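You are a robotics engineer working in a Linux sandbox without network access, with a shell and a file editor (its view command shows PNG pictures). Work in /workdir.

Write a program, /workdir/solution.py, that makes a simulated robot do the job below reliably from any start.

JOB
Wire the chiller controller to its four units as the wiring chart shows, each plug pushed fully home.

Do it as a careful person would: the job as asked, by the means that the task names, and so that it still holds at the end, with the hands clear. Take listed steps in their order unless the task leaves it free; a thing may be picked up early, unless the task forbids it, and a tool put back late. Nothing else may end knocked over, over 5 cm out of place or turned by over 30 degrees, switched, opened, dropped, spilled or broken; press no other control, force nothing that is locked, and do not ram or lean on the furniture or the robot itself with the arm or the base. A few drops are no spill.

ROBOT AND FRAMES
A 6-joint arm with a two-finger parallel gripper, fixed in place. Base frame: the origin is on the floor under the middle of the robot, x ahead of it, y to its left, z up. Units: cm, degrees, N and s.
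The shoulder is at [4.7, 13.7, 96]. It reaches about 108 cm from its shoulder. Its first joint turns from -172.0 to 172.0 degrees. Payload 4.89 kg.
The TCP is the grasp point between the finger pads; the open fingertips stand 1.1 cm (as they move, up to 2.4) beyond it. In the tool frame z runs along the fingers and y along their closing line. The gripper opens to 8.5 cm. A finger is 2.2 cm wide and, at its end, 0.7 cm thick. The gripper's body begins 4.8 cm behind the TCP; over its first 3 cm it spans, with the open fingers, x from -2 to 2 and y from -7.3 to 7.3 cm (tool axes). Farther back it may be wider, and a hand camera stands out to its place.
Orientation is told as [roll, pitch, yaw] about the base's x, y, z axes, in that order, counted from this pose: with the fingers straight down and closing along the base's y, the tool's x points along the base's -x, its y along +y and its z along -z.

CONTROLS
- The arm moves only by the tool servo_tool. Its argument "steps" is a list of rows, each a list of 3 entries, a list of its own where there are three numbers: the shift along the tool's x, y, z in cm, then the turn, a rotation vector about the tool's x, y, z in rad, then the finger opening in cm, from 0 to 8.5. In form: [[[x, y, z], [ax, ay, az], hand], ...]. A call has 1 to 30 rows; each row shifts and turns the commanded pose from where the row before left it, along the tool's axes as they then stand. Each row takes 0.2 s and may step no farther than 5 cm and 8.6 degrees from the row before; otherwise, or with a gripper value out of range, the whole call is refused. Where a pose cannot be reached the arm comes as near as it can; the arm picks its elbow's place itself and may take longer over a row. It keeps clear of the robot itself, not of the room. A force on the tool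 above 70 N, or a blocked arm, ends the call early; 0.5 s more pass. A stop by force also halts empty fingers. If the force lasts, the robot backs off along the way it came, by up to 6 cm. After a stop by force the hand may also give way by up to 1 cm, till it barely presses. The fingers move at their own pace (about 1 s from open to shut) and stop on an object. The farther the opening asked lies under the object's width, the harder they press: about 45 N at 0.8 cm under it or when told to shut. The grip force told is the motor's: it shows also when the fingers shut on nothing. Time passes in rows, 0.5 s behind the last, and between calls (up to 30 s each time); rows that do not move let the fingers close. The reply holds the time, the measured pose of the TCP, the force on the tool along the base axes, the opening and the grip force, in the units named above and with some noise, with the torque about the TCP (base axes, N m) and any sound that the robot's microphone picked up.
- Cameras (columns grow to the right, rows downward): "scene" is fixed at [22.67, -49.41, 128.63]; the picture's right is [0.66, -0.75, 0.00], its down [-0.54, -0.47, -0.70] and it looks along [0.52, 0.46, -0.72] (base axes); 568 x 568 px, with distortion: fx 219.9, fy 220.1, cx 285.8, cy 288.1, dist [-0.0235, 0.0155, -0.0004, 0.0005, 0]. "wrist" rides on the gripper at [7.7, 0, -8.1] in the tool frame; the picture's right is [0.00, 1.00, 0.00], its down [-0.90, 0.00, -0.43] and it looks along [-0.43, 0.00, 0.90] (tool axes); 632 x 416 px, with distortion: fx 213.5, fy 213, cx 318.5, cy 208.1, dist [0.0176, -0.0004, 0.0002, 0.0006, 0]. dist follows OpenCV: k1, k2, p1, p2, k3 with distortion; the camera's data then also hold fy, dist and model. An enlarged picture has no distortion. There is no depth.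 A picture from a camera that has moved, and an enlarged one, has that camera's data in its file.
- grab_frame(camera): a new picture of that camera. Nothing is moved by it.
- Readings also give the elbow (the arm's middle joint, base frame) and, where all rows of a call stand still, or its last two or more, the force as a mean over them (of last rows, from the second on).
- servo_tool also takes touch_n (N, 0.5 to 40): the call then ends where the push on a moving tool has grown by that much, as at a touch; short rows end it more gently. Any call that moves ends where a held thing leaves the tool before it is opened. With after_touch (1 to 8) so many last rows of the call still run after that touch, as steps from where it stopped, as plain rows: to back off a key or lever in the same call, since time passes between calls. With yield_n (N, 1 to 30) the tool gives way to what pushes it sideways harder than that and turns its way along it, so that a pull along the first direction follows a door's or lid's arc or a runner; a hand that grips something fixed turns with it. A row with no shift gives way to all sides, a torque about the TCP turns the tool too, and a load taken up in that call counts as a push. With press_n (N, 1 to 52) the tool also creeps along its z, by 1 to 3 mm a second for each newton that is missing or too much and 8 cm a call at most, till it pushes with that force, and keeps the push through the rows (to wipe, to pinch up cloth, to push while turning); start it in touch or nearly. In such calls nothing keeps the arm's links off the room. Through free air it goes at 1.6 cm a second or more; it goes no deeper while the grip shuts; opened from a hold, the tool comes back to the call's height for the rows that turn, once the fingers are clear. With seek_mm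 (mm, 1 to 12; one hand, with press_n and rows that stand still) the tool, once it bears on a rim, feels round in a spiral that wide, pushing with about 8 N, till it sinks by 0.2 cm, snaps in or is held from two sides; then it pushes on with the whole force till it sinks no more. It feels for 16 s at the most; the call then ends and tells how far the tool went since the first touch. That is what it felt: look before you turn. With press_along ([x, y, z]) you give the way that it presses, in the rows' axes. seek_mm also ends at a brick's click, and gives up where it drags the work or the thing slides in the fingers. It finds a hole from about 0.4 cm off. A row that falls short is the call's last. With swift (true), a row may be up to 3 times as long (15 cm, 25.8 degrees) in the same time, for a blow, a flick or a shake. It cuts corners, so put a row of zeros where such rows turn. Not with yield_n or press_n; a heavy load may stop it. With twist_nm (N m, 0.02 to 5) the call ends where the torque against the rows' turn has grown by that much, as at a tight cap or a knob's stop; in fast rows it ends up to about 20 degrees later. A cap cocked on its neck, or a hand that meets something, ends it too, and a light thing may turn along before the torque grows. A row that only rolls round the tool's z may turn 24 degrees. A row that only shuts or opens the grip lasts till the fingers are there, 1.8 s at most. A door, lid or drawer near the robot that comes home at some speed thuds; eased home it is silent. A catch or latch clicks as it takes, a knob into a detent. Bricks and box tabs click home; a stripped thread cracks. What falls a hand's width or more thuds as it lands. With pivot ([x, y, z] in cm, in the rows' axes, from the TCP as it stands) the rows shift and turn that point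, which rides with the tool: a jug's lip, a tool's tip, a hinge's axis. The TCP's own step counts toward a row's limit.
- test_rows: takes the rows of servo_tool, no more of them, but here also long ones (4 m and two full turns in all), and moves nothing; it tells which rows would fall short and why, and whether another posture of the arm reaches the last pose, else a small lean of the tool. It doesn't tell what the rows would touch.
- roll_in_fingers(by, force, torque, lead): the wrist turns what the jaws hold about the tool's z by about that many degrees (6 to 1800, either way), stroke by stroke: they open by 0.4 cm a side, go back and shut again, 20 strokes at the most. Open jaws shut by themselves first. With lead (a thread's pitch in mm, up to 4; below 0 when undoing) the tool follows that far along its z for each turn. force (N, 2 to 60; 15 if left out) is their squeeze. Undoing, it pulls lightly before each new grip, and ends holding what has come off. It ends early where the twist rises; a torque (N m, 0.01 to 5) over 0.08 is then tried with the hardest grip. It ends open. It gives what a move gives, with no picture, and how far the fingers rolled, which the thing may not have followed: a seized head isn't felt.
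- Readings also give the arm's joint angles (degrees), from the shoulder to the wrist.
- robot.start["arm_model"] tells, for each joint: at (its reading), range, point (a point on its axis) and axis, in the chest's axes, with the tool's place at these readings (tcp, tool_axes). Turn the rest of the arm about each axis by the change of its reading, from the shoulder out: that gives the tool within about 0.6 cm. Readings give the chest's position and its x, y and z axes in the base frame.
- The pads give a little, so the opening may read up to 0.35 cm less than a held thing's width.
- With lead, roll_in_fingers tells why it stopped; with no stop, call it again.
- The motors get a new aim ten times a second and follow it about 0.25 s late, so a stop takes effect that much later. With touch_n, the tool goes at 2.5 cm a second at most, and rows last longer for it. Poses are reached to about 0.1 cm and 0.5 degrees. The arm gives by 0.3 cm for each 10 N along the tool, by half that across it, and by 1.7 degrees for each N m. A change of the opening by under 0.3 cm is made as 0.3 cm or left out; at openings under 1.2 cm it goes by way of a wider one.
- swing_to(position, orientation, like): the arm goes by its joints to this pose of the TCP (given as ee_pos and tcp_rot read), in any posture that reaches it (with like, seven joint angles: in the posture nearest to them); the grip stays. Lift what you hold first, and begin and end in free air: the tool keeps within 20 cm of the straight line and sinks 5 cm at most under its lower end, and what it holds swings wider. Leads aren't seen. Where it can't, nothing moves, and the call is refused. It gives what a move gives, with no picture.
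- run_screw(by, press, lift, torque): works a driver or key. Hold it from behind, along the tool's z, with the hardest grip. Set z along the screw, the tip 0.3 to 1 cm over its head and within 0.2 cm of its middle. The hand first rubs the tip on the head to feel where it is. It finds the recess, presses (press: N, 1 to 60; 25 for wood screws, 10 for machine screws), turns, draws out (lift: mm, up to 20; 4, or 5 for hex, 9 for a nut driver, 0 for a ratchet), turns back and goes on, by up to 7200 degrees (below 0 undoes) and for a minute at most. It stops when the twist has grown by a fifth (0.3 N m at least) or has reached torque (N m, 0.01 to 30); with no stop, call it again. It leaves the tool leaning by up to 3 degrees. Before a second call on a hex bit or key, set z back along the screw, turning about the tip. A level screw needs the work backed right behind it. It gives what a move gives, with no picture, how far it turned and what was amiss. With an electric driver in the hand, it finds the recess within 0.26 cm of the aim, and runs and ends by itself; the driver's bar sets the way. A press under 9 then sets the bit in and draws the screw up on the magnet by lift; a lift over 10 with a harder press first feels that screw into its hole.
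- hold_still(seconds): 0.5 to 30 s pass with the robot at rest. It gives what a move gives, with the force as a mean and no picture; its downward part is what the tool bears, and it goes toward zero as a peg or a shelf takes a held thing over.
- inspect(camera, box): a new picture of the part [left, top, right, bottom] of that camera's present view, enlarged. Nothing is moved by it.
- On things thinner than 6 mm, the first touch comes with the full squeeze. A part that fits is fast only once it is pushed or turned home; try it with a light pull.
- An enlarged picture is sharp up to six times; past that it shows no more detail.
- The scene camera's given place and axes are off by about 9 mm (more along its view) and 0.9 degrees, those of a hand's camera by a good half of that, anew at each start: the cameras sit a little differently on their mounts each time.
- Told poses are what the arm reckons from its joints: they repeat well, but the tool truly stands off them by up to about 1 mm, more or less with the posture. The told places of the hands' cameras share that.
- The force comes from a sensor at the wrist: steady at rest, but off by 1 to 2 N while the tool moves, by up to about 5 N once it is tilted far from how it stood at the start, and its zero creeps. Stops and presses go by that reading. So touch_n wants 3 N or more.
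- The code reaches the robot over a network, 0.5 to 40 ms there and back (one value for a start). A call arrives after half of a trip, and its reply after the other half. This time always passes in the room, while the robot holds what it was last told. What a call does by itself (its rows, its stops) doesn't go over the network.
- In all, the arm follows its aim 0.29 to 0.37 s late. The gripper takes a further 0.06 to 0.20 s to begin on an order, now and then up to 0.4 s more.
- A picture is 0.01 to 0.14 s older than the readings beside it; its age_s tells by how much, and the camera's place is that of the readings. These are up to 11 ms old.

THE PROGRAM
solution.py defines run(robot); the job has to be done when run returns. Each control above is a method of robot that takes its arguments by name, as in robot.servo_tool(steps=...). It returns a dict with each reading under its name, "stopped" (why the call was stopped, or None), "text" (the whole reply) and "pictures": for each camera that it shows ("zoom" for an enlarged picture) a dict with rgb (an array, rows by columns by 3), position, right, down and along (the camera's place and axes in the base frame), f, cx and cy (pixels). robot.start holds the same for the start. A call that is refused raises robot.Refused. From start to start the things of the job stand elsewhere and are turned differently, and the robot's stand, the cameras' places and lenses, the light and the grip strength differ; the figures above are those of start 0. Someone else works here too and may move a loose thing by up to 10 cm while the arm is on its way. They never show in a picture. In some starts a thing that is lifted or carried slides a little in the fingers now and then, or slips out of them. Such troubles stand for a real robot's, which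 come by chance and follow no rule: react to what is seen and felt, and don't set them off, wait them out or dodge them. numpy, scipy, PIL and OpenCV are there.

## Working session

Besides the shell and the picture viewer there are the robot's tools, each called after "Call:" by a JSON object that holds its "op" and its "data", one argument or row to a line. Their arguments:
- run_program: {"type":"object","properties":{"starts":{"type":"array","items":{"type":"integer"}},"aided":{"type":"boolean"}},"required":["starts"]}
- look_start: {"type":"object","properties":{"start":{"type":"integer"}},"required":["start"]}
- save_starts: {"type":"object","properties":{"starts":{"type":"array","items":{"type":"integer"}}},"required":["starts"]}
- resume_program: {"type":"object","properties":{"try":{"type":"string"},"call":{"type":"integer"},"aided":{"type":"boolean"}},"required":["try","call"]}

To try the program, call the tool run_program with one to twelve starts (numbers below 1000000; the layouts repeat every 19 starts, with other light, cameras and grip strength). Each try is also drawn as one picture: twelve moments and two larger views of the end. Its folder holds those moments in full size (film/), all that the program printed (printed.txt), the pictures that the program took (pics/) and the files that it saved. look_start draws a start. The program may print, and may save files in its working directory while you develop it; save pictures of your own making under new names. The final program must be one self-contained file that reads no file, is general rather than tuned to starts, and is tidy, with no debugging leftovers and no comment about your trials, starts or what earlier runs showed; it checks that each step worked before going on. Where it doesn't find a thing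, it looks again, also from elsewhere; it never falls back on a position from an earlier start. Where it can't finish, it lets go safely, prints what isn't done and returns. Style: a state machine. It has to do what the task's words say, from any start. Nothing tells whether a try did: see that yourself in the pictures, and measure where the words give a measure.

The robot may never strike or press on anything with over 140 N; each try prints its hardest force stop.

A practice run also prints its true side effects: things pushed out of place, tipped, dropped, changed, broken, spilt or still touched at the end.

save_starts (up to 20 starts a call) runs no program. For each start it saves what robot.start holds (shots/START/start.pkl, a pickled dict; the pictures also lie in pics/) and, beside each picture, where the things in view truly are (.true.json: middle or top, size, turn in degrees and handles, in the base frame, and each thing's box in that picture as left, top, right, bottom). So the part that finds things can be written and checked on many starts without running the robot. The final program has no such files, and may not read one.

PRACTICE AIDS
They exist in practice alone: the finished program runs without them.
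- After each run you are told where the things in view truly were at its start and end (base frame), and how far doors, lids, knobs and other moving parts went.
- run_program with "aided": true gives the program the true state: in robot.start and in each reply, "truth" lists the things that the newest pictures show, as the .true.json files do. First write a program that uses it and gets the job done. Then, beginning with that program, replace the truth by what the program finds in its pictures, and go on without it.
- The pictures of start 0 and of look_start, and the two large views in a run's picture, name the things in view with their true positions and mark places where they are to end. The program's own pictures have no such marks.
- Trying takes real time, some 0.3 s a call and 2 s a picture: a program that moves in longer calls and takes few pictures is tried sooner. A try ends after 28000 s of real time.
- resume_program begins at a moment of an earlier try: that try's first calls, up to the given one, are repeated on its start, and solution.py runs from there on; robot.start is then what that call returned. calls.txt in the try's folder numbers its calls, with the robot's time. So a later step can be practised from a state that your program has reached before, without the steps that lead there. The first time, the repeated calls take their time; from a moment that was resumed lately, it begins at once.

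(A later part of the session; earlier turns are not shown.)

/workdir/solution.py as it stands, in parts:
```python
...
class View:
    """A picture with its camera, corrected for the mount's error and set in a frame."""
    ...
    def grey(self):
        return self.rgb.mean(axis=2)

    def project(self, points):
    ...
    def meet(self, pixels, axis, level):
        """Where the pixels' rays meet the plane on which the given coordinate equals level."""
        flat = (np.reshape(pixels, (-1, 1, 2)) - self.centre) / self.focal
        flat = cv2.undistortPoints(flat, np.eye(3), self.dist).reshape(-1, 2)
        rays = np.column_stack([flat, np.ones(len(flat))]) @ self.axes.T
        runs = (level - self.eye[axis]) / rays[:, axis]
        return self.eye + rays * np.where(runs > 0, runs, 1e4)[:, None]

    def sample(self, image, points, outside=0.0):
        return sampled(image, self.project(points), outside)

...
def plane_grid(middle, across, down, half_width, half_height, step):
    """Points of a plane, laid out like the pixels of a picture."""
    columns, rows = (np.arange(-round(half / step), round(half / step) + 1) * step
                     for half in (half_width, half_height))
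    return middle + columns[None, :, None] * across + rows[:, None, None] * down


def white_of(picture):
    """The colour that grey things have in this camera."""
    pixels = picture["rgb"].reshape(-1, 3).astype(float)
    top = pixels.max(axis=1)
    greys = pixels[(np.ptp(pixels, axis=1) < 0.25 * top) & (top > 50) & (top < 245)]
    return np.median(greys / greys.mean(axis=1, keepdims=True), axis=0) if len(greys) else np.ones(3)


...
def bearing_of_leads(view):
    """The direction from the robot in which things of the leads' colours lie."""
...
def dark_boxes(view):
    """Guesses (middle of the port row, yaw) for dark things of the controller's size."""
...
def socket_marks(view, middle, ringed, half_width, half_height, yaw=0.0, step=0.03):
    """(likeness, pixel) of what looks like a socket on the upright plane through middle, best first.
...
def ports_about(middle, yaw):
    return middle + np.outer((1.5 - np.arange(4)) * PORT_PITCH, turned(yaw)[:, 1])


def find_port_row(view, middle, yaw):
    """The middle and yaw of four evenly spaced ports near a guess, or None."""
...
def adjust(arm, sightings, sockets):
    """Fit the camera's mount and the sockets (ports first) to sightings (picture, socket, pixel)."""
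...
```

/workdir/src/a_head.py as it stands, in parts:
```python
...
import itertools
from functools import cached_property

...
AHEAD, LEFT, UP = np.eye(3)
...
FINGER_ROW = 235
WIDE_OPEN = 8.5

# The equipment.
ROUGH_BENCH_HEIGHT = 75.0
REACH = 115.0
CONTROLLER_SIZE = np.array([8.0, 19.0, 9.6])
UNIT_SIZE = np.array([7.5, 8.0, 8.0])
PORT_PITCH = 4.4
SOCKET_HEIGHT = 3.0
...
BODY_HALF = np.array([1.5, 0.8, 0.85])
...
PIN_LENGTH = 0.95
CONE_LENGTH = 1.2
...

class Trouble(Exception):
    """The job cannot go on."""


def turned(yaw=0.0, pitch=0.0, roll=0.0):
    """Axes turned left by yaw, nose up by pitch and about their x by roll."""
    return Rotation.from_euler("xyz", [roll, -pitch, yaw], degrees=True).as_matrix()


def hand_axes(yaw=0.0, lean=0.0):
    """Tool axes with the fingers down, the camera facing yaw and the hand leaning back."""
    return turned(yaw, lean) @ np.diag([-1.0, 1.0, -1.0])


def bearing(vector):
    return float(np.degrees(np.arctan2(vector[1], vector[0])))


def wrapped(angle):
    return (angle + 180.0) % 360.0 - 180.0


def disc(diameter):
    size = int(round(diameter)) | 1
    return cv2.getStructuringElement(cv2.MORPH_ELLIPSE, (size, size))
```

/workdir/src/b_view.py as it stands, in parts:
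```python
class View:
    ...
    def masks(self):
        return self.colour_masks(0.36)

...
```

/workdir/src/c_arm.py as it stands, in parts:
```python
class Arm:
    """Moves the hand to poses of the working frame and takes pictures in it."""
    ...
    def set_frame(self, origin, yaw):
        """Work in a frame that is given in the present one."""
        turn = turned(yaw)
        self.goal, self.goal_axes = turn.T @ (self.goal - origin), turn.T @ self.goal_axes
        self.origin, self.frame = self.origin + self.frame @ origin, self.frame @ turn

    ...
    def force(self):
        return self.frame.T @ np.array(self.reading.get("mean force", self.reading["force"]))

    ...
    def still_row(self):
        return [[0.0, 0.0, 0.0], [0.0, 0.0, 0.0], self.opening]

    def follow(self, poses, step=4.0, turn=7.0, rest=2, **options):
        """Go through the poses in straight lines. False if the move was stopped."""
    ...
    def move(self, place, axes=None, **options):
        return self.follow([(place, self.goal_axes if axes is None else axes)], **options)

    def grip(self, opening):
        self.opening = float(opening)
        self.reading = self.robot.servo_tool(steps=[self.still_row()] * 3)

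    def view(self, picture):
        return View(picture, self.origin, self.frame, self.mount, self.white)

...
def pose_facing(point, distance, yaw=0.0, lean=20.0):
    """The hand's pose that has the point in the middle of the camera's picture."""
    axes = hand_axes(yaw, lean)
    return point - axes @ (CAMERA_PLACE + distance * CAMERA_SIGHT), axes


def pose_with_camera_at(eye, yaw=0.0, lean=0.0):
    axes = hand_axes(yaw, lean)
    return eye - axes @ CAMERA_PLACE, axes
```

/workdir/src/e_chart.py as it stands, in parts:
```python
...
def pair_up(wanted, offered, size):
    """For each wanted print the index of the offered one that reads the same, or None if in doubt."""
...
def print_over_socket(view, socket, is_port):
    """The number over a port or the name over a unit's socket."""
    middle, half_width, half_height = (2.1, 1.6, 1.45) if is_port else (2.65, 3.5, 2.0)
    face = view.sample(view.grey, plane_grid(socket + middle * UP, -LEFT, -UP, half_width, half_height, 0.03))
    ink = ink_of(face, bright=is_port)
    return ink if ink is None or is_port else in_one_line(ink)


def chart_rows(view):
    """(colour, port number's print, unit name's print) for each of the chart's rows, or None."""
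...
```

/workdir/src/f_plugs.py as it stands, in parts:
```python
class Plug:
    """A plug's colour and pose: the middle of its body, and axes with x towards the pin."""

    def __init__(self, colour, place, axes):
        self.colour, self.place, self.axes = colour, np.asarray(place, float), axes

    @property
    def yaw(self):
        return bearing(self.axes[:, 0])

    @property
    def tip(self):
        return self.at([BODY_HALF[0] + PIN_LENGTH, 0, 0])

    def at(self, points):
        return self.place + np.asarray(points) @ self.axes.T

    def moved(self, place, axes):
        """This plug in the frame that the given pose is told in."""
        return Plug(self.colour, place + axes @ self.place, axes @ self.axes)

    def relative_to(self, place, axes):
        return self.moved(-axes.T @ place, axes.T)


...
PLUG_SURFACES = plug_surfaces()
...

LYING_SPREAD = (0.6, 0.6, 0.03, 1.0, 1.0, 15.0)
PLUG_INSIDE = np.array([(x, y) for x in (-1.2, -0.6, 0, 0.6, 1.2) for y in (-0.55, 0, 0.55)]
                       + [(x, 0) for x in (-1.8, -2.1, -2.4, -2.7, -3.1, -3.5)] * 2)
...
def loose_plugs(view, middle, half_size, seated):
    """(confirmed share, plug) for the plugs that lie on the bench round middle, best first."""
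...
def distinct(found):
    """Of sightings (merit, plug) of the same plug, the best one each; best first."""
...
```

```bash
cd /workdir && cat > src/g_grasps.py <<'EOF'


def block_points(x, y, z, spacing):
    ranges = [np.linspace(low, high, int(np.ceil((high - low) / spacing)) + 1) for low, high in (x, y, z)]
    return np.array(list(itertools.product(*ranges)))


@cache
def hand_points(opening):
    """Points that fill the hand and the gap between its fingers, in the tool frame."""
    def across(half):
        return -half, half

    return np.vstack([block_points(across(1.1), across(opening / 2 + 0.75), (0.5, FINGER_LENGTH), 0.6),
                      block_points(across(1.3), across(opening / 2 + 1.5), (-1.4, 0.5), 1.0),
                      block_points(across(2.0), across(opening / 2 + 3.3), (-4.8, -1.4), 1.5),
                      block_points(across(2.0), across(7.0), (-7.8, -4.8), 1.5),
                      block_points(across(4.2), across(4.2), (-20.0, -7.8), 3.0),
                      block_points((-6.7, -4.0), across(3.0), (-13.2, -9.8), 2.0),
                      block_points((5.7, 9.7), across(2.2), (-10.3, -6.3), 2.0)])


def upright_block(x, y, top):
    """An obstacle (middle, axes, half size) that stands on the bench."""
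    low, high = np.array([x[0], y[0], -top]), np.array([x[1], y[1], top])
    return (low + high) / 2, np.eye(3), (high - low) / 2


def plug_block(plug):
    """The obstacle that a plug makes, with all that is under it."""
    middle = plug.at([(PIN_LENGTH - CONE_LENGTH) / 2, 0, 0]) * [1, 1, 0]
    half_length = BODY_HALF[0] + (PIN_LENGTH + CONE_LENGTH) / 2
    return middle, turned(plug.yaw), np.array([half_length - 0.3, BODY_HALF[1], plug.place[2] + BODY_HALF[2]])


def equipment_blocks(unit_sockets):
    depth, width, height = CONTROLLER_SIZE
    blocks = [upright_block((0, depth), (-width / 2, width / 2), height), upright_block(*CHART_BLOCK)]
    depth, width, height = UNIT_SIZE
    for x, y, _ in unit_sockets:
        blocks += [upright_block((x, x + depth), (y - width / 2, y + width / 2), height),
                   upright_block((x + 2.5, x + depth), (y - 2.5, y + 2.5), UNIT_FITTING_HEIGHT)]
    return blocks


def clearance(points, blocks):
    return min(np.linalg.norm(np.maximum(np.abs((points - middle) @ axes) - half, 0), axis=1).min()
               for middle, axes, half in blocks)


def hand_clearance(place, axes, opening, blocks):
    return clearance(place + hand_points(opening) @ axes.T, blocks)


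class Grasp:
    """A way to take a plug by its sides.

    front is where along the plug the fingers end, floor how far over the bench they
    stay, and twist how far the hand is turned from the plug, which the grip then turns."""

    def __init__(self, plug, front=0.9, lean=20.0, twist=0.0, floor=0.2, opening=3.2):
        self.plug, self.opening = plug, opening
        self.style = dict(front=front, lean=lean, twist=twist, floor=floor, opening=opening)
        sine, cosine = np.sin(np.radians(lean)), np.cos(np.radians(lean))
        self.aligned = Plug(plug.colour, plug.place, turned(plug.yaw + wrapped(2 * twist) / 2, plug.pitch))
        frame = self.aligned.axes @ turned(180 * (abs(twist) > 90))
        self.axes = frame @ hand_axes(0, lean)
        self.place = plug.place + frame @ [front - FINGER_LENGTH * sine - 1.1 * cosine, 0,
                                           floor + FINGER_LENGTH * cosine + 1.1 * sine - BODY_HALF[2]]
        self.place[2] += max(0.0, floor - self.fingertips()[..., 2].min())

    def fingertips(self):
        """Points of the area that the fingers' ends sweep as they shut."""
        return plane_grid(self.place + FINGER_LENGTH * self.axes[:, 2], self.axes[:, 0], self.axes[:, 1],
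                          1.2, self.opening / 2 + 0.85, 0.1)


def clutter_round(view, plug):
    """A mask of the leads in a picture without this plug, and whether a lead lies across it."""
    outline = np.zeros(view.grey.shape, np.uint8)
    for surface in PLUG_SURFACES:
        cv2.fillConvexPoly(outline, cv2.convexHull(view.project(plug.at(surface)).round().astype(np.int32)), 1)
    scale = view.focal[0] / np.linalg.norm(plug.place - view.eye)
    anything = sum(view.masks.values())
    top = plane_grid(plug.at([-0.2, 0, BODY_HALF[2]]), plug.axes[:, 0], plug.axes[:, 1], 1.2, 0.5, 0.1)
    covered = view.sample(anything - view.masks[plug.colour], top).mean() > 0.04
    return anything * (1 - cv2.dilate(outline, disc(0.45 * scale + 2))), covered


def best_grasp(view, plug, blocks):
    """(cost, grasp) for the best grasp with which the plug can be pushed home, or None."""
    clutter, covered = clutter_round(view, plug)
    if covered:
        return None
    styles = [(0.03 * (lean - 20) + 0.03 * abs(twist) + 0.4 * (3.2 - opening), lean, twist, opening)
              for lean in (20, 27, 33) for twist in (0, -12, 12, -22, 22) for opening in (3.2, 2.5)
              if opening > 3 or abs(twist) < 15]
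    best = None
    for cost, lean, twist, opening in sorted(styles):
        grasp = Grasp(plug, lean=lean, twist=twist, opening=opening)
        on_cable = view.sample(clutter, grasp.fingertips() * [1, 1, 0] + 0.3 * UP).mean()
        if on_cable > 0.004:
            cost += 0.6 + 4 * on_cable
            grasp = Grasp(plug, lean=lean, twist=twist, opening=opening, floor=0.55)
        if (best is None or cost < best[0]) and abs(wrapped(plug.yaw + twist)) < WRIST_TURN:
            if hand_clearance(grasp.place, grasp.axes, opening, blocks) > 0.25:
                best = cost, grasp
    return best
EOF
cat > src/h_job.py <<'EOF'


class Socket:
    """A port of the controller or a unit's socket, and the lead that belongs in it."""

    def __init__(self, place, is_port):
        self.place, self.is_port = place, is_port
        self.colour = None
        self.filled = False

    def __str__(self):
        return f"the {self.colour} lead's plug at {'the controller' if self.is_port else 'its unit'}"

    def plug(self, gap=0.0):
        """The socket's plug, with that gap between its body and the face."""
        return Plug(self.colour, self.place - (BODY_HALF[0] + gap) * AHEAD, np.eye(3))


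class Wiring:
    """The job as a state machine: each state is a method that returns the next one."""

    def __init__(self, robot):
        self.robot = robot
        self.arm = Arm(robot)
        self.sockets, self.sightings, self.blocks = [], [], []
        self.port_prints, self.unit_prints = [], []
        self.loose = []
        self.target = self.grasp = self.held = None
        self.setbacks = Counter()

    def run(self):
        state = self.find_controller
        try:
            while state:
                state = state()
        except (Trouble, self.robot.Refused) as trouble:
            print("Stopped:", trouble)
        self.finish()

    def setback(self, what, allowed):
        """Count a step that didn't work, and give up if it happens too often."""
        self.setbacks[what] += 1
        if self.setbacks[what] > allowed:
            raise Trouble(what)

    def travel(self, place, axes):
        """Move the empty hand through free air."""
        if not self.arm.move(place, axes):
            self.arm.move(self.arm.place + 4 * UP)
            self.setback("something is in the arm's way", 6)

    # Getting to know the bench.

    def find_controller(self):
        arm, scene = self.arm, self.robot.start["pictures"]["scene"]
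        heading = bearing_of_leads(View(scene, white=white_of(scene)))
        heading = bearing(arm.place) if heading is None else heading
        for turn, radius in ((0, 46), (0, 58), (20, 50), (-20, 50), (-45, 50), (-20, 38), (20, 38), (45, 50)):
            self.travel(*pose_with_camera_at(turned(heading + turn) @ [radius, 0, 118], heading + turn, 26))
            for middle, yaw in dark_boxes(arm.look()):
                self.travel(*pose_facing(middle, 42, yaw, 20))
                view = arm.look(middle, 2.4)
                for slant in (0, -20, 20):
                    row = find_port_row(view, middle, yaw + slant)
                    if row:
                        arm.set_frame(row[0] - SOCKET_HEIGHT * UP, row[1])
                        self.sockets = [Socket(place, True) for place in ports_about(SOCKET_HEIGHT * UP, 0)]
                        return self.calibrate
        raise Trouble("the controller wasn't found")

    def sight(self, view, indices):
        """Note where the picture shows these sockets."""
        for index in indices:
            socket = self.sockets[index]
            marks = socket_marks(view, socket.place, socket.is_port, 1.5, 1.5)
            if marks and marks[0][0] > 0.7:
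                self.sightings.append((view.picture, index, marks[0][1]))

    def refine(self):
        """Fit the camera's mount, the sockets and the bench frame to all sightings. False if they don't do."""
        if min(Counter(index for _, index, _ in self.sightings)[index] for index in range(len(self.sockets))) < 2:
            return False
        self.arm.mount, places, miss = adjust(self.arm, self.sightings, [socket.place for socket in self.sockets])
        origin, yaw = places[:4].mean(axis=0) - SOCKET_HEIGHT * UP, bearing(places[0] - places[3]) - 90
        self.arm.set_frame(origin, yaw)
        for socket, place in zip(self.sockets, places):
            socket.place = (place - origin) @ turned(yaw)
        return miss < 1.0

    def calibrate(self):
        middle = SOCKET_HEIGHT * UP
        self.sightings = []
        for yaw, lean, distance in ((0, 20, 27), (-35, 20, 26), (0, 42, 26), (35, 20, 26), (0, 0, 25), (0, 20, 22)):
            self.travel(*pose_facing(middle, distance, yaw, lean))
            self.sight(self.arm.look(middle, distance / 8), range(4))
            if len(self.sightings) == 4:
                self.recentre_ports()
        if self.refine():
            return self.find_units
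        self.setback("the ports can't be made out", 2)
        return self.calibrate

    def recentre_ports(self):
        """Put the ports on the lines of sight of the first close picture."""
        for picture, index, pixel in self.sightings:
            self.sockets[index].place = self.arm.view(picture).meet(pixel, 0, 0.0)[0]

    def find_units(self):
        arm, again = self.arm, self.setbacks["the units weren't found"]
        self.sockets, self.sightings = self.sockets[:4], [seen for seen in self.sightings if seen[1] < 4]
        marks = []
        for side in (1, -1):
            self.travel(*pose_with_camera_at(np.array([-28.0, side * (12 + 6 * again), 30 - 3 * again]), 0, 42))
            middle = np.array([0, side * 28, SOCKET_HEIGHT])
            view = arm.look(middle, 2.4)
            marks += [(score, view.meet(pixel, 0, 0.0)[0]) for score, pixel in socket_marks(view, middle, False, 17, 0.7, step=0.05)]
        places = sorted((place for _, place in sorted(marks, key=lambda mark: -mark[0])[:4]), key=lambda place: -place[1])
        self.sockets += [Socket(place, False) for place in places]
        for index, socket in list(enumerate(self.sockets))[4:]:
            for yaw, lean in ((-22, 20), (0, 32), (22, 20)):
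                self.travel(*pose_facing(socket.place, 24, yaw, lean))
                self.sight(arm.look(socket.place + UP, 5), [index])
        if len(places) == 4 and self.refine():
            self.blocks = equipment_blocks([socket.place for socket in self.sockets[4:]])
            return self.read_chart
        self.setback("the units weren't found", 3)
        return self.find_units

    def read_chart(self):
        arm, again = self.arm, self.setbacks["the chart can't be read"]
        ports, units = self.sockets[:4], self.sockets[4:]
        if again:
            self.sightings = []
            for index, socket in enumerate(self.sockets):
                self.travel(*pose_facing(socket.place, 22 + again, 8 * (again - 2), 36))
                self.sightings.append((arm.look(socket.place + UP, 4.5).picture, index, None))
        prints = [print_over_socket(self.head_on_view(index), socket.place, socket.is_port)
                  for index, socket in enumerate(self.sockets)]
        self.travel(*pose_with_camera_at(np.array([-26.0 + 2 * again, 3.0 * again * (-1) ** again, 32]), 0, 45))
        rows = chart_rows(arm.look(np.array([14.0, 0, 14]), 2.2))
        numbers = rows and pair_up([row[1] for row in rows], prints[:4], (16, 24))
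        names = rows and pair_up([row[2] for row in rows], prints[4:], (128, 16))
        if not (numbers and names):
            self.setback("the chart can't be read", 4)
            return self.read_chart
        for (colour, _, _), port, unit in zip(rows, numbers, names):
            ports[port].colour = units[unit].colour = colour
        arm.grip(3.2)
        return self.choose

    def head_on_view(self, index):
        views = [self.arm.view(picture) for picture, seen, _ in self.sightings if seen == index]
        return max(views, key=lambda view: view.axes[0, 2])

    # Fitting one plug.

    def open_sockets(self, colour):
        return [socket for socket in self.sockets if socket.colour == colour and not socket.filled]

    def seated_plugs(self):
        return [socket.plug() for socket in self.sockets if socket.filled]

    def obstacles(self, plug=None):
        """The equipment and all plugs but this one."""
        others = [other for other in self.loose + self.seated_plugs()
                  if plug is None or other.colour != plug.colour or np.linalg.norm(other.place - plug.place) > 1.45]
        return self.blocks + [plug_block(other) for other in others]

    def survey(self, x, height, zoom):
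        """Look down on the bench: (merit, plug, view) for each plug that lies loose."""
        found, views = [], {}
        for y in sorted((25.0, 0.0, -25.0), key=lambda y: -y * self.arm.place[1]):
            self.travel(*pose_with_camera_at(np.array([x, y, height])))
            view = self.arm.look(np.array([x + 1, y, 0]), zoom)
            for merit, plug in loose_plugs(view, np.array([x + 1, y]), (24, 22), self.seated_plugs()):
                found.append((merit - 0.01 * abs(plug.place[1] - y), plug))
                views[plug] = view
        return [(plug, views[plug]) for _, plug in distinct(found)]

    def choose(self):
        if all(socket.filled for socket in self.sockets):
            return self.check
        again = self.setbacks["no plug can be picked up"]
        seen = self.survey(-15.0 - 8 * (again % 3), 38.0, 1.7 - 0.2 * (again % 3))
        self.loose = [plug for plug, _ in seen]
        options = []
        for plug, view in seen:
            sockets = self.open_sockets(plug.colour)
            best = sockets and best_grasp(view, plug, self.obstacles(plug))
            if best:
                socket, cost = self.socket_for(plug, sockets)
                options.append((cost + best[0], best[1], socket))
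        if not options:
            self.setback("no plug can be picked up", 5)
            return self.choose
        _, self.grasp, self.target = min(options, key=lambda option: option[0])
        return self.pick_up

    def socket_for(self, plug, sockets):
        """The socket that this plug goes to, and how much speaks against fitting it next.

        A lead's left plug goes to its left socket, so that the cable gets no twist, and
        the plug that leads the way goes first."""
        if len(sockets) == 1:
            return sockets[0], -3.0
        left, right = sorted(sockets, key=lambda socket: -socket.place[1])
        pair = [other.place[1] for other in self.loose if other.colour == plug.colour]
        leading = left if np.mean(pair) < (left.place[1] + right.place[1]) / 2 else right
        socket = leading if len(pair) == 1 else left if plug.place[1] > np.mean(pair) else right
        return socket, 4.0 * (socket is not leading) + 2.0 * (len(pair) == 1)

    def pick_up(self):
        arm, plug = self.arm, self.grasp.plug
        self.travel(*pose_with_camera_at(np.array([min(plug.place[0], -3.0), plug.place[1], 31.0])))
        above = arm.look(plug.place, 5.0)
        plug, confirmed = fit_plug([above], plug, LYING_SPREAD)
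        best = confirmed > 0.5 and best_grasp(above, plug, self.obstacles(plug))
        if not best:
            self.setback("the plugs don't lie as they seemed to", 12)
            return self.choose
        grasp = best[1]
        arm.opening = grasp.opening
        self.travel(grasp.place + 17 * UP, grasp.axes)
        self.travel(grasp.place + 4.5 * UP, grasp.axes)
        plug, confirmed = fit_plug([above, arm.look(plug.place, 5.0)], plug, RESTING_SPREAD)
        self.grasp = grasp = Grasp(plug, **grasp.style)
        if confirmed > 0.45:
            self.travel(grasp.place + 2.8 * UP, grasp.axes)
            if arm.move(grasp.place, step=0.4, touch_n=5) or arm.place[2] < grasp.place[2] + 0.3:
                return self.close_fingers
        self.setback("the fingers don't get round the plugs", 12)
        return self.rise

    def close_fingers(self):
        arm = self.arm
        self.held = self.grasp.aligned.relative_to(arm.place, arm.axes)
        self.held.place[1] = 0.0
        arm.grip(0)
        if self.holding():
            return self.carry
        self.setback("the plugs can't be gripped", 10)
        arm.grip(self.grasp.opening)
        self.held = None
        return self.rise

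    def holding(self):
        return 1.25 < self.arm.width < 1.85

    def rise(self):
        self.travel(self.arm.place * [1, 1, 0] + 20 * UP, self.arm.goal_axes)
        return self.choose

    def pose_for(self, plug):
        """The hand's pose that puts the held plug where the given one is."""
        axes = plug.axes @ self.held.axes.T
        return plug.place - axes @ self.held.place, axes

    def carry(self):
        arm = self.arm
        start, (end, axes) = arm.goal, self.pose_for(self.target.plug(PIN_LENGTH + STANDOFF))
        lane = min(start[0], CARRY_LANE)
        lifted = np.array([lane, start[1] + np.clip(end[1] - start[1], -3, 3), CARRY_HEIGHT])
        path = [(start + 3 * UP, arm.goal_axes), (lifted, arm.goal_axes),
                (np.array([CARRY_LANE, end[1], CARRY_HEIGHT]), axes), (end + 1.5 * UP, axes), (end, axes)]
        if arm.follow(path, step=1.0, turn=4.0, touch_n=SNAG_FORCE):
            return self.aim
        arm.grip(0)
        if not self.holding():
            return self.lost_plug
        self.setback("the leads keep snagging", 10)
        return self.put_down

    def lost_plug(self):
        self.setback("the plugs keep slipping out of the fingers", 10)
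        self.held = None
        self.arm.grip(3.2)
        return self.rise

    def put_down(self):
        """Lay the held plug on the bench, clear of the equipment."""
        arm = self.arm
        now = self.held.moved(arm.place, arm.axes)
        spot = Plug(now.colour, [min(now.place[0], CARRY_LANE), now.place[1], BODY_HALF[2]], turned(now.yaw))
        place, axes = self.pose_for(spot)
        arm.move(np.append(place[:2], max(arm.place[2], place[2] + 3)), axes, step=1.0, touch_n=2 * SNAG_FORCE)
        arm.move(place, axes, step=0.4, touch_n=4)
        arm.grip(3.2)
        self.held = None
        return self.rise

    def aim(self):
        """See how the plug sits in the fingers, and set its pin before the socket."""
        arm, socket = self.arm, self.target
        if not self.holding():
            return self.lost_plug
        expected = self.held.moved(arm.place, arm.axes)
        view = arm.look(expected.tip, 5.0)
        plug, confirmed = fit_plug([view], expected, HELD_SPREAD)
        self.held = plug.relative_to(arm.place, arm.axes)
        marks = socket_marks(view, socket.place, socket.is_port, 0.6, 0.6)
        seen = view.meet(marks[0][1], 0, socket.place[0])[0] if marks and marks[0][0] > 0.7 else socket.place
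        self.aimed = Plug(socket.colour, socket.plug().place + seen - socket.place, np.eye(3))
        if confirmed < 0.6:
            self.setback("the plugs don't sit right in the fingers", 10)
            return self.put_down
        return self.enter

    def gap(self):
        """How far the held plug's body is from the socket's face."""
        return self.aimed.place[0] - self.held.moved(self.arm.place, self.arm.axes).place[0]

    def enter(self):
        arm = self.arm
        home, axes = self.pose_for(self.aimed)
        arm.move(home - (PIN_LENGTH + 0.4) * AHEAD, axes, step=0.4, touch_n=6)
        arm.move(home + 0.2 * AHEAD, step=0.15, touch_n=5)
        if self.gap() > PIN_LENGTH - 0.3:
            arm.seek(AHEAD)
        if self.gap() < PIN_LENGTH - 0.3:
            return self.push_home
        self.setback("the pins don't find their sockets", 10)
        arm.move(arm.place - STANDOFF * AHEAD)
        return self.put_down

    def push_home(self):
        arm = self.arm
        snapped = arm.heard("snap")
        for _ in range(16):
            push = -arm.force[0]
            if push > (15 if snapped else HARDEST_PUSH):
                break
            arm.move(arm.goal + 0.22 * AHEAD + GIVE / 2 * arm.force * [0, 1, 1], rest=3)
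            snapped = snapped or arm.heard("snap")
        arm.move(arm.goal + GIVE * (arm.force + 2 * AHEAD), step=0.3)
        self.target.filled = True
        return self.release

    def release(self):
        arm = self.arm
        arm.grip(2.7)
        self.held = None
        arm.follow([(arm.goal - 3 * arm.goal_axes[:, 2], arm.goal_axes), (arm.goal + 12 * UP - 6 * AHEAD, arm.goal_axes)], step=1.5)
        return self.choose

    # Ending.

    def check(self):
        for socket in sorted(self.sockets, key=lambda socket: socket.place[1]):
            self.travel(*pose_facing(socket.place, 27, 0, 0))
            plug, confirmed = fit_plug([self.arm.look(socket.plug().place, 6)], socket.plug(), SEATED_SPREAD)
            print(socket, round(confirmed, 2), (plug.place - socket.plug().place).round(2))
        return None

    def finish(self):
        for socket in self.sockets:
            if not socket.filled:
                print("Not done:", socket)


def run(robot):
    Wiring(robot).run()
EOF
python3 - <<'EOF'
s=open('/workdir/src/a_head.py').read()
s=s.replace('from functools import cached_property','from collections import Counter\nfrom functools import cache, cached_property')
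s=s.replace('WIDE_OPEN = 8.5\n','WIDE_OPEN = 8.5\nFINGER_LENGTH = 2.4\nWRIST_TURN = 140.0\nGIVE = 0.03\n')
s=s.replace('PORT_PITCH =','UNIT_FITTING_HEIGHT = 17.0\nCHART_BLOCK = (9.0, 25.0), (-22.0, 22.0), 27.0\nPORT_PITCH =')
s=s.replace('''

class Trouble''','''
# How far a plug may be from a guess, along and about its own axes.
LYING_SPREAD = (0.6, 0.6, 0.03, 1.0, 1.0, 15.0)
RESTING_SPREAD = (0.4, 0.4, 0.2, 5.0, 5.0, 8.0)
HELD_SPREAD = (0.15, 0.15, 0.08, 1.0, 3.0, 1.5)
SEATED_SPREAD = (0.5, 0.1, 0.03, 5.0, 1.0, 2.0)

# Carrying and pushing.
CARRY_LANE = -10.0
CARRY_HEIGHT = 11.0
STANDOFF = 1.8
SNAG_FORCE = 6.0
HARDEST_PUSH = 52.0


class Trouble''')
open('/workdir/src/a_head.py','w').write(s)
s=open('/workdir/src/f_plugs.py').read()
s=s.replace('LYING_SPREAD = (0.6, 0.6, 0.03, 1.0, 1.0, 15.0)\n','')
s=s.replace('''    @property
    def tip''','''    @property
    def pitch(self):
        return float(np.degrees(np.arcsin(self.axes[2, 0])))

    @property
    def tip''').replace('np.asarray(place, float), axes','np.array(place, float), axes')
open('/workdir/src/f_plugs.py','w').write(s)
s=open('/workdir/src/c_arm.py').read()
s=s.replace('''    def view(self, picture):''','''    def seek(self, direction):
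        """Feel round for a hole while pressing lightly in that direction."""
        self.reading = self.robot.servo_tool(steps=[self.still_row()] * 3, press_n=9, seek_mm=5,
                                             press_along=(self.axes.T @ direction).tolist())
        self.goal, self.goal_axes = self.place - GIVE * self.force, self.axes

    def heard(self, sound):
        return sound in str(self.reading.get("heard"))

    def view(self, picture):''')
open('/workdir/src/c_arm.py','w').write(s)
EOF
cat > src/z_debug.py <<'EOF'


import pickle, time
np.set_printoptions(precision=2, suppress=True, linewidth=200)
LOG = open('log.txt', 'w')
def log(*a):
    print(*a, file=LOG); LOG.flush()
PICS = []
_look = Arm.look
def look(self, *a, **k):
    v = _look(self, *a, **k)
    PICS.append(dict(state=STATE[0], n=STATE[1], picture=v.picture, origin=self.origin, frame=self.frame, mount=self.mount, white=self.white, place=self.place, axes=self.axes))
    return v
Arm.look = look
STATE = ['', 0]
class Spy:
    def __init__(s, r): s._r = r; s.truth = None; s.calls = 0
    def __getattr__(s, k):
        f = getattr(s._r, k)
        if not callable(f) or k == 'Refused': return f
        def g(**kw):
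            r = f(**kw); s.calls += 1
            if k in ('inspect', 'grab_frame') and 'truth' in r: s.truth = r['truth']
            if r.get('stopped') or r.get('heard'): log('   !', s.calls, r.get('stopped'), r.get('heard'), r.get('force'))
            if k == 'servo_tool' and STATE[0] in ('enter', 'push_home'):
                w = s.w; a = w.arm; old = a.reading; a.reading = r
                log('      gap %.2f' % w.gap(), 'F', a.force, 'yz', (w.held.moved(a.place, a.axes).tip - w.aimed.tip)[1:], 'w', a.width, r['text'][-160:] if 'seek_mm' in kw else ''); a.reading = old
            return r
        return g
def vs_truth(w, plug):
    T = w.robot.truth
    if not T: return ''
    T = T['things'] if isinstance(T, dict) else T
    a = w.arm; p = plug.at([-.13, 0, 0])
    c = [(a.frame.T @ (np.array(t['centre']) - a.origin), t) for t in T if t['name'] == plug.colour + ' plug']
    if not c: return 'none'
    q, t = min(c, key=lambda x: np.linalg.norm(x[0] - p))
    return f"err {p - q} yaw {wrapped(plug.yaw + bearing(a.frame[:, 0]) - t['yaw'] - 90):.0f} tilt {t['tilt']}"
def desc(p): return f"{p.colour[0]}({p.place[0]:.1f},{p.place[1]:.1f},{p.place[2]:.2f}|{p.yaw:.0f},{p.pitch:.0f})"
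_fit = fit_plug
def fit_plug(views, guess, spread, *a):
    p, c = _fit(views, guess, spread, *a)
    if STATE[0] != 'choose':
        d = p.relative_to(guess.place, guess.axes)
        log('   fit', desc(p), 'conf %.2f' % c, 'd', d.place, np.degrees(Rotation.from_matrix(d.axes).as_rotvec()).round(1), vs_truth(W[0], p))
    return p, c
W = []
def wrap_state(name):
    f = getattr(Wiring, name)
    def g(self):
        STATE[0] = name; STATE[1] += 1
        log(STATE[1], name, 'call', self.robot.calls, 't', self.arm.reading.get('clock'))
        nxt = f(self)
        if name == 'choose': log('   loose', ' '.join(desc(p) for p in self.loose)); log('   ->', self.grasp and desc(self.grasp.plug), self.target and self.target.place, self.grasp and self.grasp.style)
        if name == 'close_fingers': log('   width', self.arm.width, self.arm.reading['gripper_force'], self.grasp.style, 'F', self.arm.force)
        if name == 'carry': log('   F', self.arm.force, 'off', self.arm.place - self.arm.goal)
        if name == 'aim' and self.held: log('   socket seen', self.aimed.place - self.target.plug().place)
        if name == 'read_chart': log('   ', [(s.colour, s.place.round(2).tolist()) for s in self.sockets])
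        return nxt
    g.__name__ = name
    setattr(Wiring, name, g)
for name in 'find_controller calibrate find_units read_chart choose pick_up close_fingers rise carry lost_plug put_down aim enter push_home release check tug shift reseat untangle'.split():
    if hasattr(Wiring, name): wrap_state(name)
_setback = Wiring.setback
def setback(self, what, allowed):
    log('   SETBACK', what); _setback(self, what, allowed)
Wiring.setback = setback
def run(robot):
    spy = Spy(robot); w = Wiring(spy); spy.w = w; W.append(w); t = time.process_time()
    try:
        w.run()
    finally:
        pickle.dump(PICS, open('pics.pkl', 'wb'))
        print('SUMMARY filled', sum(s.filled for s in w.sockets), dict(w.setbacks), 'cpu', round(time.process_time() - t))
EOF
cat > dev/build.sh <<'EOF'
#!/bin/bash
cd /workdir
if [ "$1" = final ]; then cat src/[a-h]_*.py > solution.py; else cat src/[a-h]_*.py src/z_debug.py > solution.py; fi
python3 -m py_compile solution.py && (python3 -m pyflakes solution.py 2>/dev/null | grep -v redefinition; wc -l solution.py)
EOF
chmod +x dev/build.sh; dev/build.sh
```

```text
1165 solution.py
```

Call:
{"op": "run_program", "data": {
  "starts": [18],
  "aided": true
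}}

```text
start 18: the program ran to its end; ended at 676 s after 409 calls; force stops 0; side effects: none; picture: runs/009_start18/film.png
truly, at the start (base frame, cm): red lead middle [43.0, -39.3, 74.3]; red plug middle [56.1, -39.2, 74.8], turned -103.0 degrees; red plug middle [54.8, -45.1, 74.8], turned -103.0 degrees; blue lead middle [64.6, -13.8, 74.3]; blue plug middle [72.5, -24.2, 74.8], turned -156.0 degrees; blue plug middle [67.0, -26.7, 74.8], turned -156.0 degrees; yellow lead middle [81.7, -3.4, 74.3]; yellow plug middle [93.3, -11.0, 74.8], turned -129.0 degrees; yellow plug middle [87.6, -14.0, 74.8], turned -131.0 degrees; green lead middle [74.1, -7.7, 74.3]; green plug middle [83.2, -16.9, 74.8], turned -145.0 degrees; green plug middle [78.4, -20.2, 74.8], turned -150.0 degrees
truly, at the end (base frame, cm): red lead middle [73.8, -17.7, 75.2]; red plug middle [90.4, -16.9, 76.9], turned -134.0 degrees; red plug middle [73.1, -34.3, 76.9], turned -136.0 degrees; blue lead middle [81.2, -11.2, 75.3]; blue plug middle [98.9, -8.5, 76.9], turned -133.0 degrees; blue plug middle [79.2, -28.1, 77.0], turned -135.0 degrees; yellow lead middle [81.7, -3.3, 74.3]; yellow plug middle [93.3, -11.0, 74.8], turned -129.0 degrees; yellow plug middle [87.6, -14.0, 74.8], turned -131.0 degrees; green lead middle [61.8, -32.9, 75.3]; green plug middle [80.2, -22.4, 75.3], turned -76.0 degrees; green plug middle [56.5, -50.9, 76.8], turned -135.0 degrees; wiring chart middle [95.4, -47.3, 87.3], turned -131.0 degrees
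Stopped: the plugs don't lie as they seemed to
Not done: the yellow lead's plug at the controller
Not done: the green lead's plug at the controller
Not done: the yellow lead's plug at its unit
SUMMARY filled 5 {"the plugs can't be gripped": 7, "the plugs don't lie as they seemed to": 13} cpu 29
```

```bash
cd /workdir && head -c 11000 runs/009_start18/log.txt
```

```text
1 find_controller call 0 t 0.0
2 calibrate call 4 t 4.9
3 find_units call 16 t 17.9
4 read_chart call 44 t 50.3
    [('yellow', [0.0, 6.6, 3.0]), ('blue', [0.0, 2.2, 3.0]), ('green', [-0.0, -2.2, 3.0]), ('red', [0.0, -6.6, 3.0]), ('blue', [0.07, 30.0, 2.98]), ('red', [0.03, 17.99, 3.02]), ('yellow', [-0.04, -18.0, 3.02]), ('green', [-0.02, -29.99, 3.01])]
5 choose call 47 t 56.6
   loose b(-9.1,0.2,0.84|-21,0) y(-3.7,24.2,0.84|6,-0) r(-6.9,-27.1,0.84|32,0) b(-11.2,-5.4,0.84|-22,0) r(-10.1,-22.0,0.84|32,1) y(-5.6,18.1,0.84|4,-0) g(-6.7,12.9,0.83|-10,-0) g(-7.7,7.2,0.83|-15,-1)
   -> b(-9.1,0.2,0.84|-21,0) [ 0.07 30.    2.98] {'front': 0.9, 'lean': 20, 'twist': 0, 'floor': 0.2, 'opening': 3.2}
6 pick_up call 53 t 64.7
   fit b(-9.0,0.2,0.83|-21,0) conf 1.00 d [ 0.06  0.01 -0.01] [-0.5  0.   0. ] err [0.01 0.08 0.09] yaw 0 tilt 90
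   fit b(-9.0,0.1,0.87|-21,-1) conf 0.97 d [-0.01 -0.04  0.04] [-0.8  1.3 -0. ] err [-0.02  0.04  0.13] yaw 0 tilt 90
7 close_fingers call 60 t 75.5
   width 1.6 36.6 {'front': 0.9, 'lean': 20, 'twist': 0, 'floor': 0.2, 'opening': 3.2} F [-0.39  0.18 -1.  ]
8 carry call 61 t 77.4
   F [0.54 0.47 0.  ] off [ 0.08  0.05 -0.01]
9 aim call 63 t 96.7
   fit b(-3.8,30.1,2.97|-1,-4) conf 0.88 d [ 0.24  0.02 -0.01] [-0.1  4.2 -0.5] err [0.12 0.04 0.04] yaw -1 tilt 91
   socket seen [ 0.   -0.03  0.03]
10 enter call 64 t 96.7
      gap 1.24 F [-0.01 -0.88 -1.51] yz [0.04 0.01] w 1.6 
   ! 66 stopped in row 8: the force on the tool changed by as much as was asked; the commanded pose now lies on the row's line, as far along as the tool got None [-0.7, 0.2, -1.8]
      gap 0.55 F [-0.64 -0.35 -1.8 ] yz [-0.02 -0.14] w 1.6 
11 push_home call 66 t 100.7
      gap 0.55 F [-6.58 -2.27 -2.61] yz [-0.01 -0.15] w 1.6 
      gap 0.44 F [-9.56 -2.2  -2.48] yz [ 0.01 -0.13] w 1.6 
      gap 0.32 F [-12.11  -2.14  -1.03] yz [-0.01 -0.16] w 1.6 
      gap 0.27 F [-16.39  -2.4   -0.03] yz [ 0.   -0.16] w 1.6 
      gap 0.22 F [-21.88  -4.52   0.96] yz [-0.01 -0.15] w 1.6 
      gap 0.17 F [-25.35  -3.07   1.2 ] yz [ 0.   -0.15] w 1.6 
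   ! 73 None snap [-14.9, 13.7, 0.7]
      gap -0.21 F [-19.95  -0.88   0.6 ] yz [-0.02 -0.12] w 1.6 
      gap -0.20 F [-6.23  3.32 -0.88] yz [-0.01 -0.12] w 1.6 
12 release call 74 t 112.6
13 choose call 76 t 117.5
   loose y(-3.7,24.2,0.84|6,0) b(-11.6,-2.5,0.84|-69,0) r(-10.2,-21.9,0.84|32,1) r(-7.0,-27.0,0.84|32,0) y(-5.6,18.1,0.84|4,-0) g(-6.7,12.9,0.83|-10,-0) g(-7.7,7.2,0.83|-15,-1)
   -> b(-11.6,-2.5,0.84|-69,0) [0.  2.2 3. ] {'front': 0.9, 'lean': 20, 'twist': 0, 'floor': 0.2, 'opening': 3.2}
14 pick_up call 82 t 124.8
   fit b(-11.5,-2.5,0.83|-69,0) conf 1.00 d [ 0.05  0.04 -0.01] [-0.2  0.   0.1] err [-0.05  0.05  0.09] yaw 0 tilt 90
   fit b(-11.6,-2.5,0.88|-69,-1) conf 1.00 d [-0.01 -0.04  0.05] [-3.1  1.2 -0.5] err [-0.09  0.04  0.14] yaw -0 tilt 90
15 close_fingers call 89 t 136.6
   width 1.6 36.8 {'front': 0.9, 'lean': 20, 'twist': 0, 'floor': 0.2, 'opening': 3.2} F [-0.12  0.15 -0.23]
16 carry call 90 t 138.5
   F [ 0.64  0.69 -0.95] off [0.13 0.08 0.03]
17 aim call 92 t 150.8
   fit b(-3.9,2.3,3.05|1,-6) conf 0.75 d [0.18 0.03 0.01] [0.1 5.5 0.2] err [ 0.04 -0.    0.12] yaw -0 tilt 91
   socket seen [ 0.   -0.03  0.02]
18 enter call 93 t 150.8
      gap 1.20 F [-0.11  0.5  -0.87] yz [0.1  0.06] w 1.6 
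   ! 95 stopped in row 7: the force on the tool changed by as much as was asked; the commanded pose now lies on the row's line, as far along as the tool got None [0.4, -2.5, -1.6]
      gap 0.50 F [ 2.05 -1.49 -1.6 ] yz [-0.02 -0.  ] w 1.6 
19 push_home call 95 t 154.5
      gap 0.46 F [-3.36 -3.   -0.67] yz [-0.03 -0.  ] w 1.6 
      gap 0.42 F [-8.11 -2.78  0.32] yz [-0.02  0.  ] w 1.6 
      gap 0.37 F [-13.01  -2.2    0.94] yz [0. 0.] w 1.6 
      gap 0.29 F [-16.86  -1.58   1.32] yz [0.01 0.02] w 1.6 
      gap 0.20 F [-21.97  -2.69   2.12] yz [0.02 0.01] w 1.6 
      gap 0.09 F [-22.97  -1.03   2.1 ] yz [-0.01  0.01] w 1.6 
   ! 102 None snap [-18.8, 15.6, 3.2]
      gap -0.14 F [-24.39  -1.98   3.23] yz [0.01 0.04] w 1.6 
      gap -0.13 F [-4.08  2.39 -2.19] yz [0.01 0.05] w 1.6 
20 release call 103 t 166.7
21 choose call 105 t 171.3
   loose y(-3.7,24.2,0.84|6,-0) r(-10.2,-22.0,0.84|32,1) r(-6.9,-27.0,0.84|32,0) y(-5.6,18.1,0.84|4,-0) g(-6.7,12.9,0.83|-10,-0) g(-7.7,7.2,0.83|-15,-1)
   -> r(-10.2,-22.0,0.84|32,1) [ 0.03 17.99  3.02] {'front': 0.9, 'lean': 20, 'twist': 0, 'floor': 0.2, 'opening': 3.2}
22 pick_up call 111 t 179.3
   fit r(-10.1,-22.0,0.83|32,1) conf 1.00 d [ 0.05 -0.04 -0.01] [ 0.1  0.  -0.2] err [-0.06  0.04  0.09] yaw 0 tilt 90
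   fit r(-10.1,-22.0,0.90|32,-1) conf 1.00 d [-0.01 -0.02  0.07] [-1.   1.4 -0.1] err [-0.06  0.02  0.16] yaw 0 tilt 90
23 close_fingers call 118 t 189.5
   width 1.6 36.7 {'front': 0.9, 'lean': 20, 'twist': 0, 'floor': 0.2, 'opening': 3.2} F [ 0.68  0.17 -1.09]
24 carry call 119 t 191.4
   F [ 0.29 -0.46 -1.19] off [-0.14  0.12  0.06]
25 aim call 122 t 215.7
   fit r(-4.2,18.2,3.05|1,-4) conf 0.87 d [ 0.17  0.04 -0.03] [0.2 3.9 0.4] err [0.13 0.07 0.12] yaw -0 tilt 91
   socket seen [0.   0.01 0.01]
26 enter call 123 t 215.7
      gap 1.51 F [-0.71  0.05 -1.01] yz [0.13 0.01] w 1.6 
   ! 125 stopped in row 9: the force on the tool changed by as much as was asked; the commanded pose now lies on the row's line, as far along as the tool got None [-1.2, -2.1, -3.8]
      gap 0.59 F [ 0.63 -2.33 -3.8 ] yz [-0.01 -0.2 ] w 1.6 
27 push_home call 125 t 220.0
      gap 0.55 F [-2.95 -1.83 -3.37] yz [-0.01 -0.2 ] w 1.6 
      gap 0.43 F [-6.67 -1.98 -2.24] yz [-0.02 -0.21] w 1.6 
      gap 0.32 F [-9.41 -1.52 -1.78] yz [-0.01 -0.2 ] w 1.6 
      gap 0.25 F [-14.55  -3.11   0.89] yz [-0.01 -0.19] w 1.6 
      gap 0.19 F [-17.25  -1.4    1.3 ] yz [-0.01 -0.19] w 1.6 
   ! 131 None snap [-13.2, 9.5, -0.1]
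      gap -0.11 F [-16.24  -2.47  -0.07] yz [-0.01 -0.17] w 1.6 
      gap -0.12 F [-3.13  2.33 -0.79] yz [-0.01 -0.15] w 1.6 
28 release call 132 t 230.5
29 choose call 134 t 234.9
   loose y(-3.7,24.2,0.84|6,-0) g(-6.7,12.9,0.83|-10,-0) g(-7.8,7.3,0.83|-13,0) r(-9.9,-14.5,0.84|-69,-0) y(-5.6,18.1,0.84|5,-0)
   -> r(-9.9,-14.5,0.84|-69,-0) [ 0.  -6.6  3. ] {'front': 0.9, 'lean': 20, 'twist': 0, 'floor': 0.2, 'opening': 3.2}
30 pick_up call 140 t 242.4
   fit r(-9.9,-14.5,0.83|-69,-0) conf 1.00 d [ 0.05 -0.01 -0.01] [ 0.1 -0.   0.1] err [-0.09  0.04  0.09] yaw 0 tilt 90
   fit r(-9.9,-14.5,0.85|-69,-0) conf 1.00 d [ 0.   -0.02  0.02] [0.3 0.1 0.1] err [-0.11  0.03  0.11] yaw 0 tilt 90
31 close_fingers call 147 t 253.7
   width 1.6 36.8 {'front': 0.9, 'lean': 20, 'twist': 0, 'floor': 0.2, 'opening': 3.2} F [ 0.33  0.04 -1.08]
32 carry call 148 t 255.4
   F [ 0.6   0.12 -0.66] off [-0.01  0.14 -0.09]
33 aim call 150 t 267.6
   fit r(-4.1,-6.4,2.94|0,-4) conf 0.86 d [0.17 0.02 0.02] [-0.1  4.4  0.3] err [0.07 0.03 0.12] yaw 1 tilt 91
   socket seen [ 0.   -0.03  0.  ]
34 enter call 151 t 267.6
      gap 1.37 F [ 0.4 -0.  -1.6] yz [0.19 0.03] w 1.6 
   ! 153 stopped in row 8: the force on the tool changed by as much as was asked; the commanded pose now lies on the row's line, as far along as the tool got None [-1.7, -2.0, -1.7]
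      gap 0.64 F [ 0.21 -2.62 -1.7 ] yz [ 0.04 -0.15] w 1.6 
35 push_home call 153 t 271.5
      gap 0.64 F [-3.82 -3.65 -1.42] yz [ 0.04 -0.15] w 1.6 
      gap 0.48 F [-8.57 -2.98 -0.16] yz [-0.   -0.16] w 1.6 
      gap 0.38 F [-11.29  -1.2    0.26] yz [ 0.03 -0.15] w 1.6 
      gap 0.32 F [-16.4   -2.75   0.44] yz [-0.01 -0.16] w 1.6 
      gap 0.26 F [-20.86  -2.27   1.56] yz [-0.02 -0.15] w 1.6 
      gap 0.04 F [-21.47  -0.18   1.92] yz [-0.   -0.15] w 1.6 
   ! 160 None snap [-15.8, 16.0, 1.9]
      gap -0.12 F [-22.36   0.01   1.82] yz [-0.02 -0.16] w 1.6 
      gap -0.12 F [-2.41  2.06 -4.23] yz [-0.02 -0.15] w 1.6 
36 release call 161 t 283.7
37 choose call 163 t 289.3
   loose y(-3.7,24.2,0.84|6,-0) g(-6.7,12.9,0.83|-10,-0) g(-7.8,7.3,0.83|-13,0) y(-5.6,18.2,0.85|5,-0)
   -> g(-7.8,7.3,0.83|-13,0) [ -0.02 -29.99   3.01] {'front': 0.9, 'lean': 20, 'twist': 0, 'floor': 0.2, 'opening': 3.2}
38 pick_up call 169 t 297.2
   fit g(-7.7,7.2,0.81|-14,0) conf 1.00 d [ 0.07 -0.06 -0.01] [-2.3  0.  -0.9] err [-0.06  0.12  0.08] yaw 1 tilt 90
   fit g(-7.7,7.2,0.87|-14,-0) conf 0.83 d [-0.   -0.03  0.06] [1.  0.5 0.1] err [-0.08  0.09  0.14] yaw 1 tilt 90
39 close_fingers call 176 t 307.6
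   width 1.6 36.7 {'front': 0.9, 'lean': 20, 'twist': 0, 'floor': 0.2, 'opening': 3.2} F [-0.1  0.2 -1.1]
40 carry call 177 t 309.5
   F [ 0.5   0.17 -0.61] off [-0.05  0.08 -0.1 ]
41 aim call 179 t 331.8
   fit g(-4.1,-29.9,2.93|-1,-2) conf 0.61 d [0.21 0.04 0.02] [-0.3  2.8 -0.6] err [ 0.13 -0.01  0.1 ] yaw -1 tilt 93
   socket seen [ 0.   -0.04  0.02]
42 enter call 180 t 331.8
      gap 1.40 F [ 0.13  0.57 -1.51] yz [ 0.11 -0.05] w 1.6 
   ! 182 stopped in row 8: the force on the tool changed by as much as was asked; the commanded pose now lies on the row's line, as far along as the tool got None [0.0, -1.2, -2.2]
      gap 0.56 F [ 0.85 -0.85 -2.2 ] yz [ 0.01 -0.19] w 1.6 
43 push_home call 182 t 335.7
      gap 0.57 F [-2.51 -2.18 -2.57] yz [ 0.02 -0.19] w 1.6 
      gap 0.48 F [-8.2  -1.63  0.09] yz [ 0.01 -0.17] w 1.6 
      gap 0.38 F [-13.35  -2.28   1.1 ] yz [ 0.02 -0.17] w 1.6 
      gap 0.36 F [-17.59  -0.15   1.66] yz [ 0.01 -0.18] w 1.6 
      gap 0.30 F [-24.5   -0.49   2.44] yz [ 0.01 -0.17] w 1.6 
      gap 0.25 F [-28.11   0.22   2.03] yz [-0.   -0.18] w 1.6 
      gap 0.19 F [-32.72  -0.74   2.27] yz [ 0.01 -0.21] w 1.6 
   ! 190 None snap [-19.5, 18.5, 1.9]
      gap -0.18 F [-26.93  -0.78   1.68] yz [-0.01 -0.18] w 1.6 
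      gap -0.19 F [-4.37  0.56 -1.42] yz [-0.01 -0.16] w 1.6 
44 release call 191 t 349.4
45 choose call 193 t 354.4
   loose y(-3.7,24.2,0.84|6,-0) g(-4.8,7.1,0.84|60,-0) y(-5.6,18.1,0.84|5,-0)
   -> y(-3.7,24.2,0.84|6,-0) [0.  6.6 3. ] {'front': 0.9, 'lean': 20, 'twist': 0, 'floor': 0.2, 'opening': 3.2}
46 pick_up call 199 t 361.8
   fit y(-3.7,24.2,0.83|6,0) conf 1.00 d [ 0.05  0.01 -0.  ] [ 0.1 -0.2  0. ] err [-0.05  0.03  0.1 ] yaw 0 tilt 90
   fit y(-3.7,24.2,0.85|6,-1) conf 1.00 d [-0.01 -0.02  0.01] [ 0.2  1.6 -0.2] err [-0.06  0.02  0.11] yaw -0 tilt 90
47 close_fingers call 206 t 370.9
   SETBACK the plugs can't be gripped
   width 3.2 0.1 {'front': 0.9, 'lean': 20, 'twist': 0, 'floor': 0.2, 'opening': 3.2} F [ 0.51  0.41 -0.46]
48 rise call 208 t 374.6
49 choose call 209 t 376.8
   loose y(-3.7,24.2,0.84|6,-0) g(-4.8,7.1,0.84|65,-1) y(-5.6,18.2,0.84|5,-1)
   -> y(-5.6,18.2,0.84|5,-1) [ -0.04 -18.     3.02] {'front': 0.9, 'lean': 20, 'twist': 0, 'floor': 0.2, 'opening': 3.2}
50 pick_up call 215 t 384.2
   fit y(-5.6,18.1,0.83|4,-1) conf 0.90 d [ 0.03 -0.07 -0.01] [-1.6 -0.  -1. ] err [-0.03  0.1   0.09] yaw 0 tilt 90
   SETBACK the plugs don't lie as they seemed to
51 choose call 217 t 388.0
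   loose y(-3.7,24.2,0.84|6,-0) g(-4.7,6.9,0.85|70,-0) y(-5.6,18.2,0.84|5,-1)
   -> y(-3.7,24.2,0.84|6,-0) [0.  6.6 3. ] {'front': 0.9, 'lean': 20, 'twist': 0, 'floor'
```

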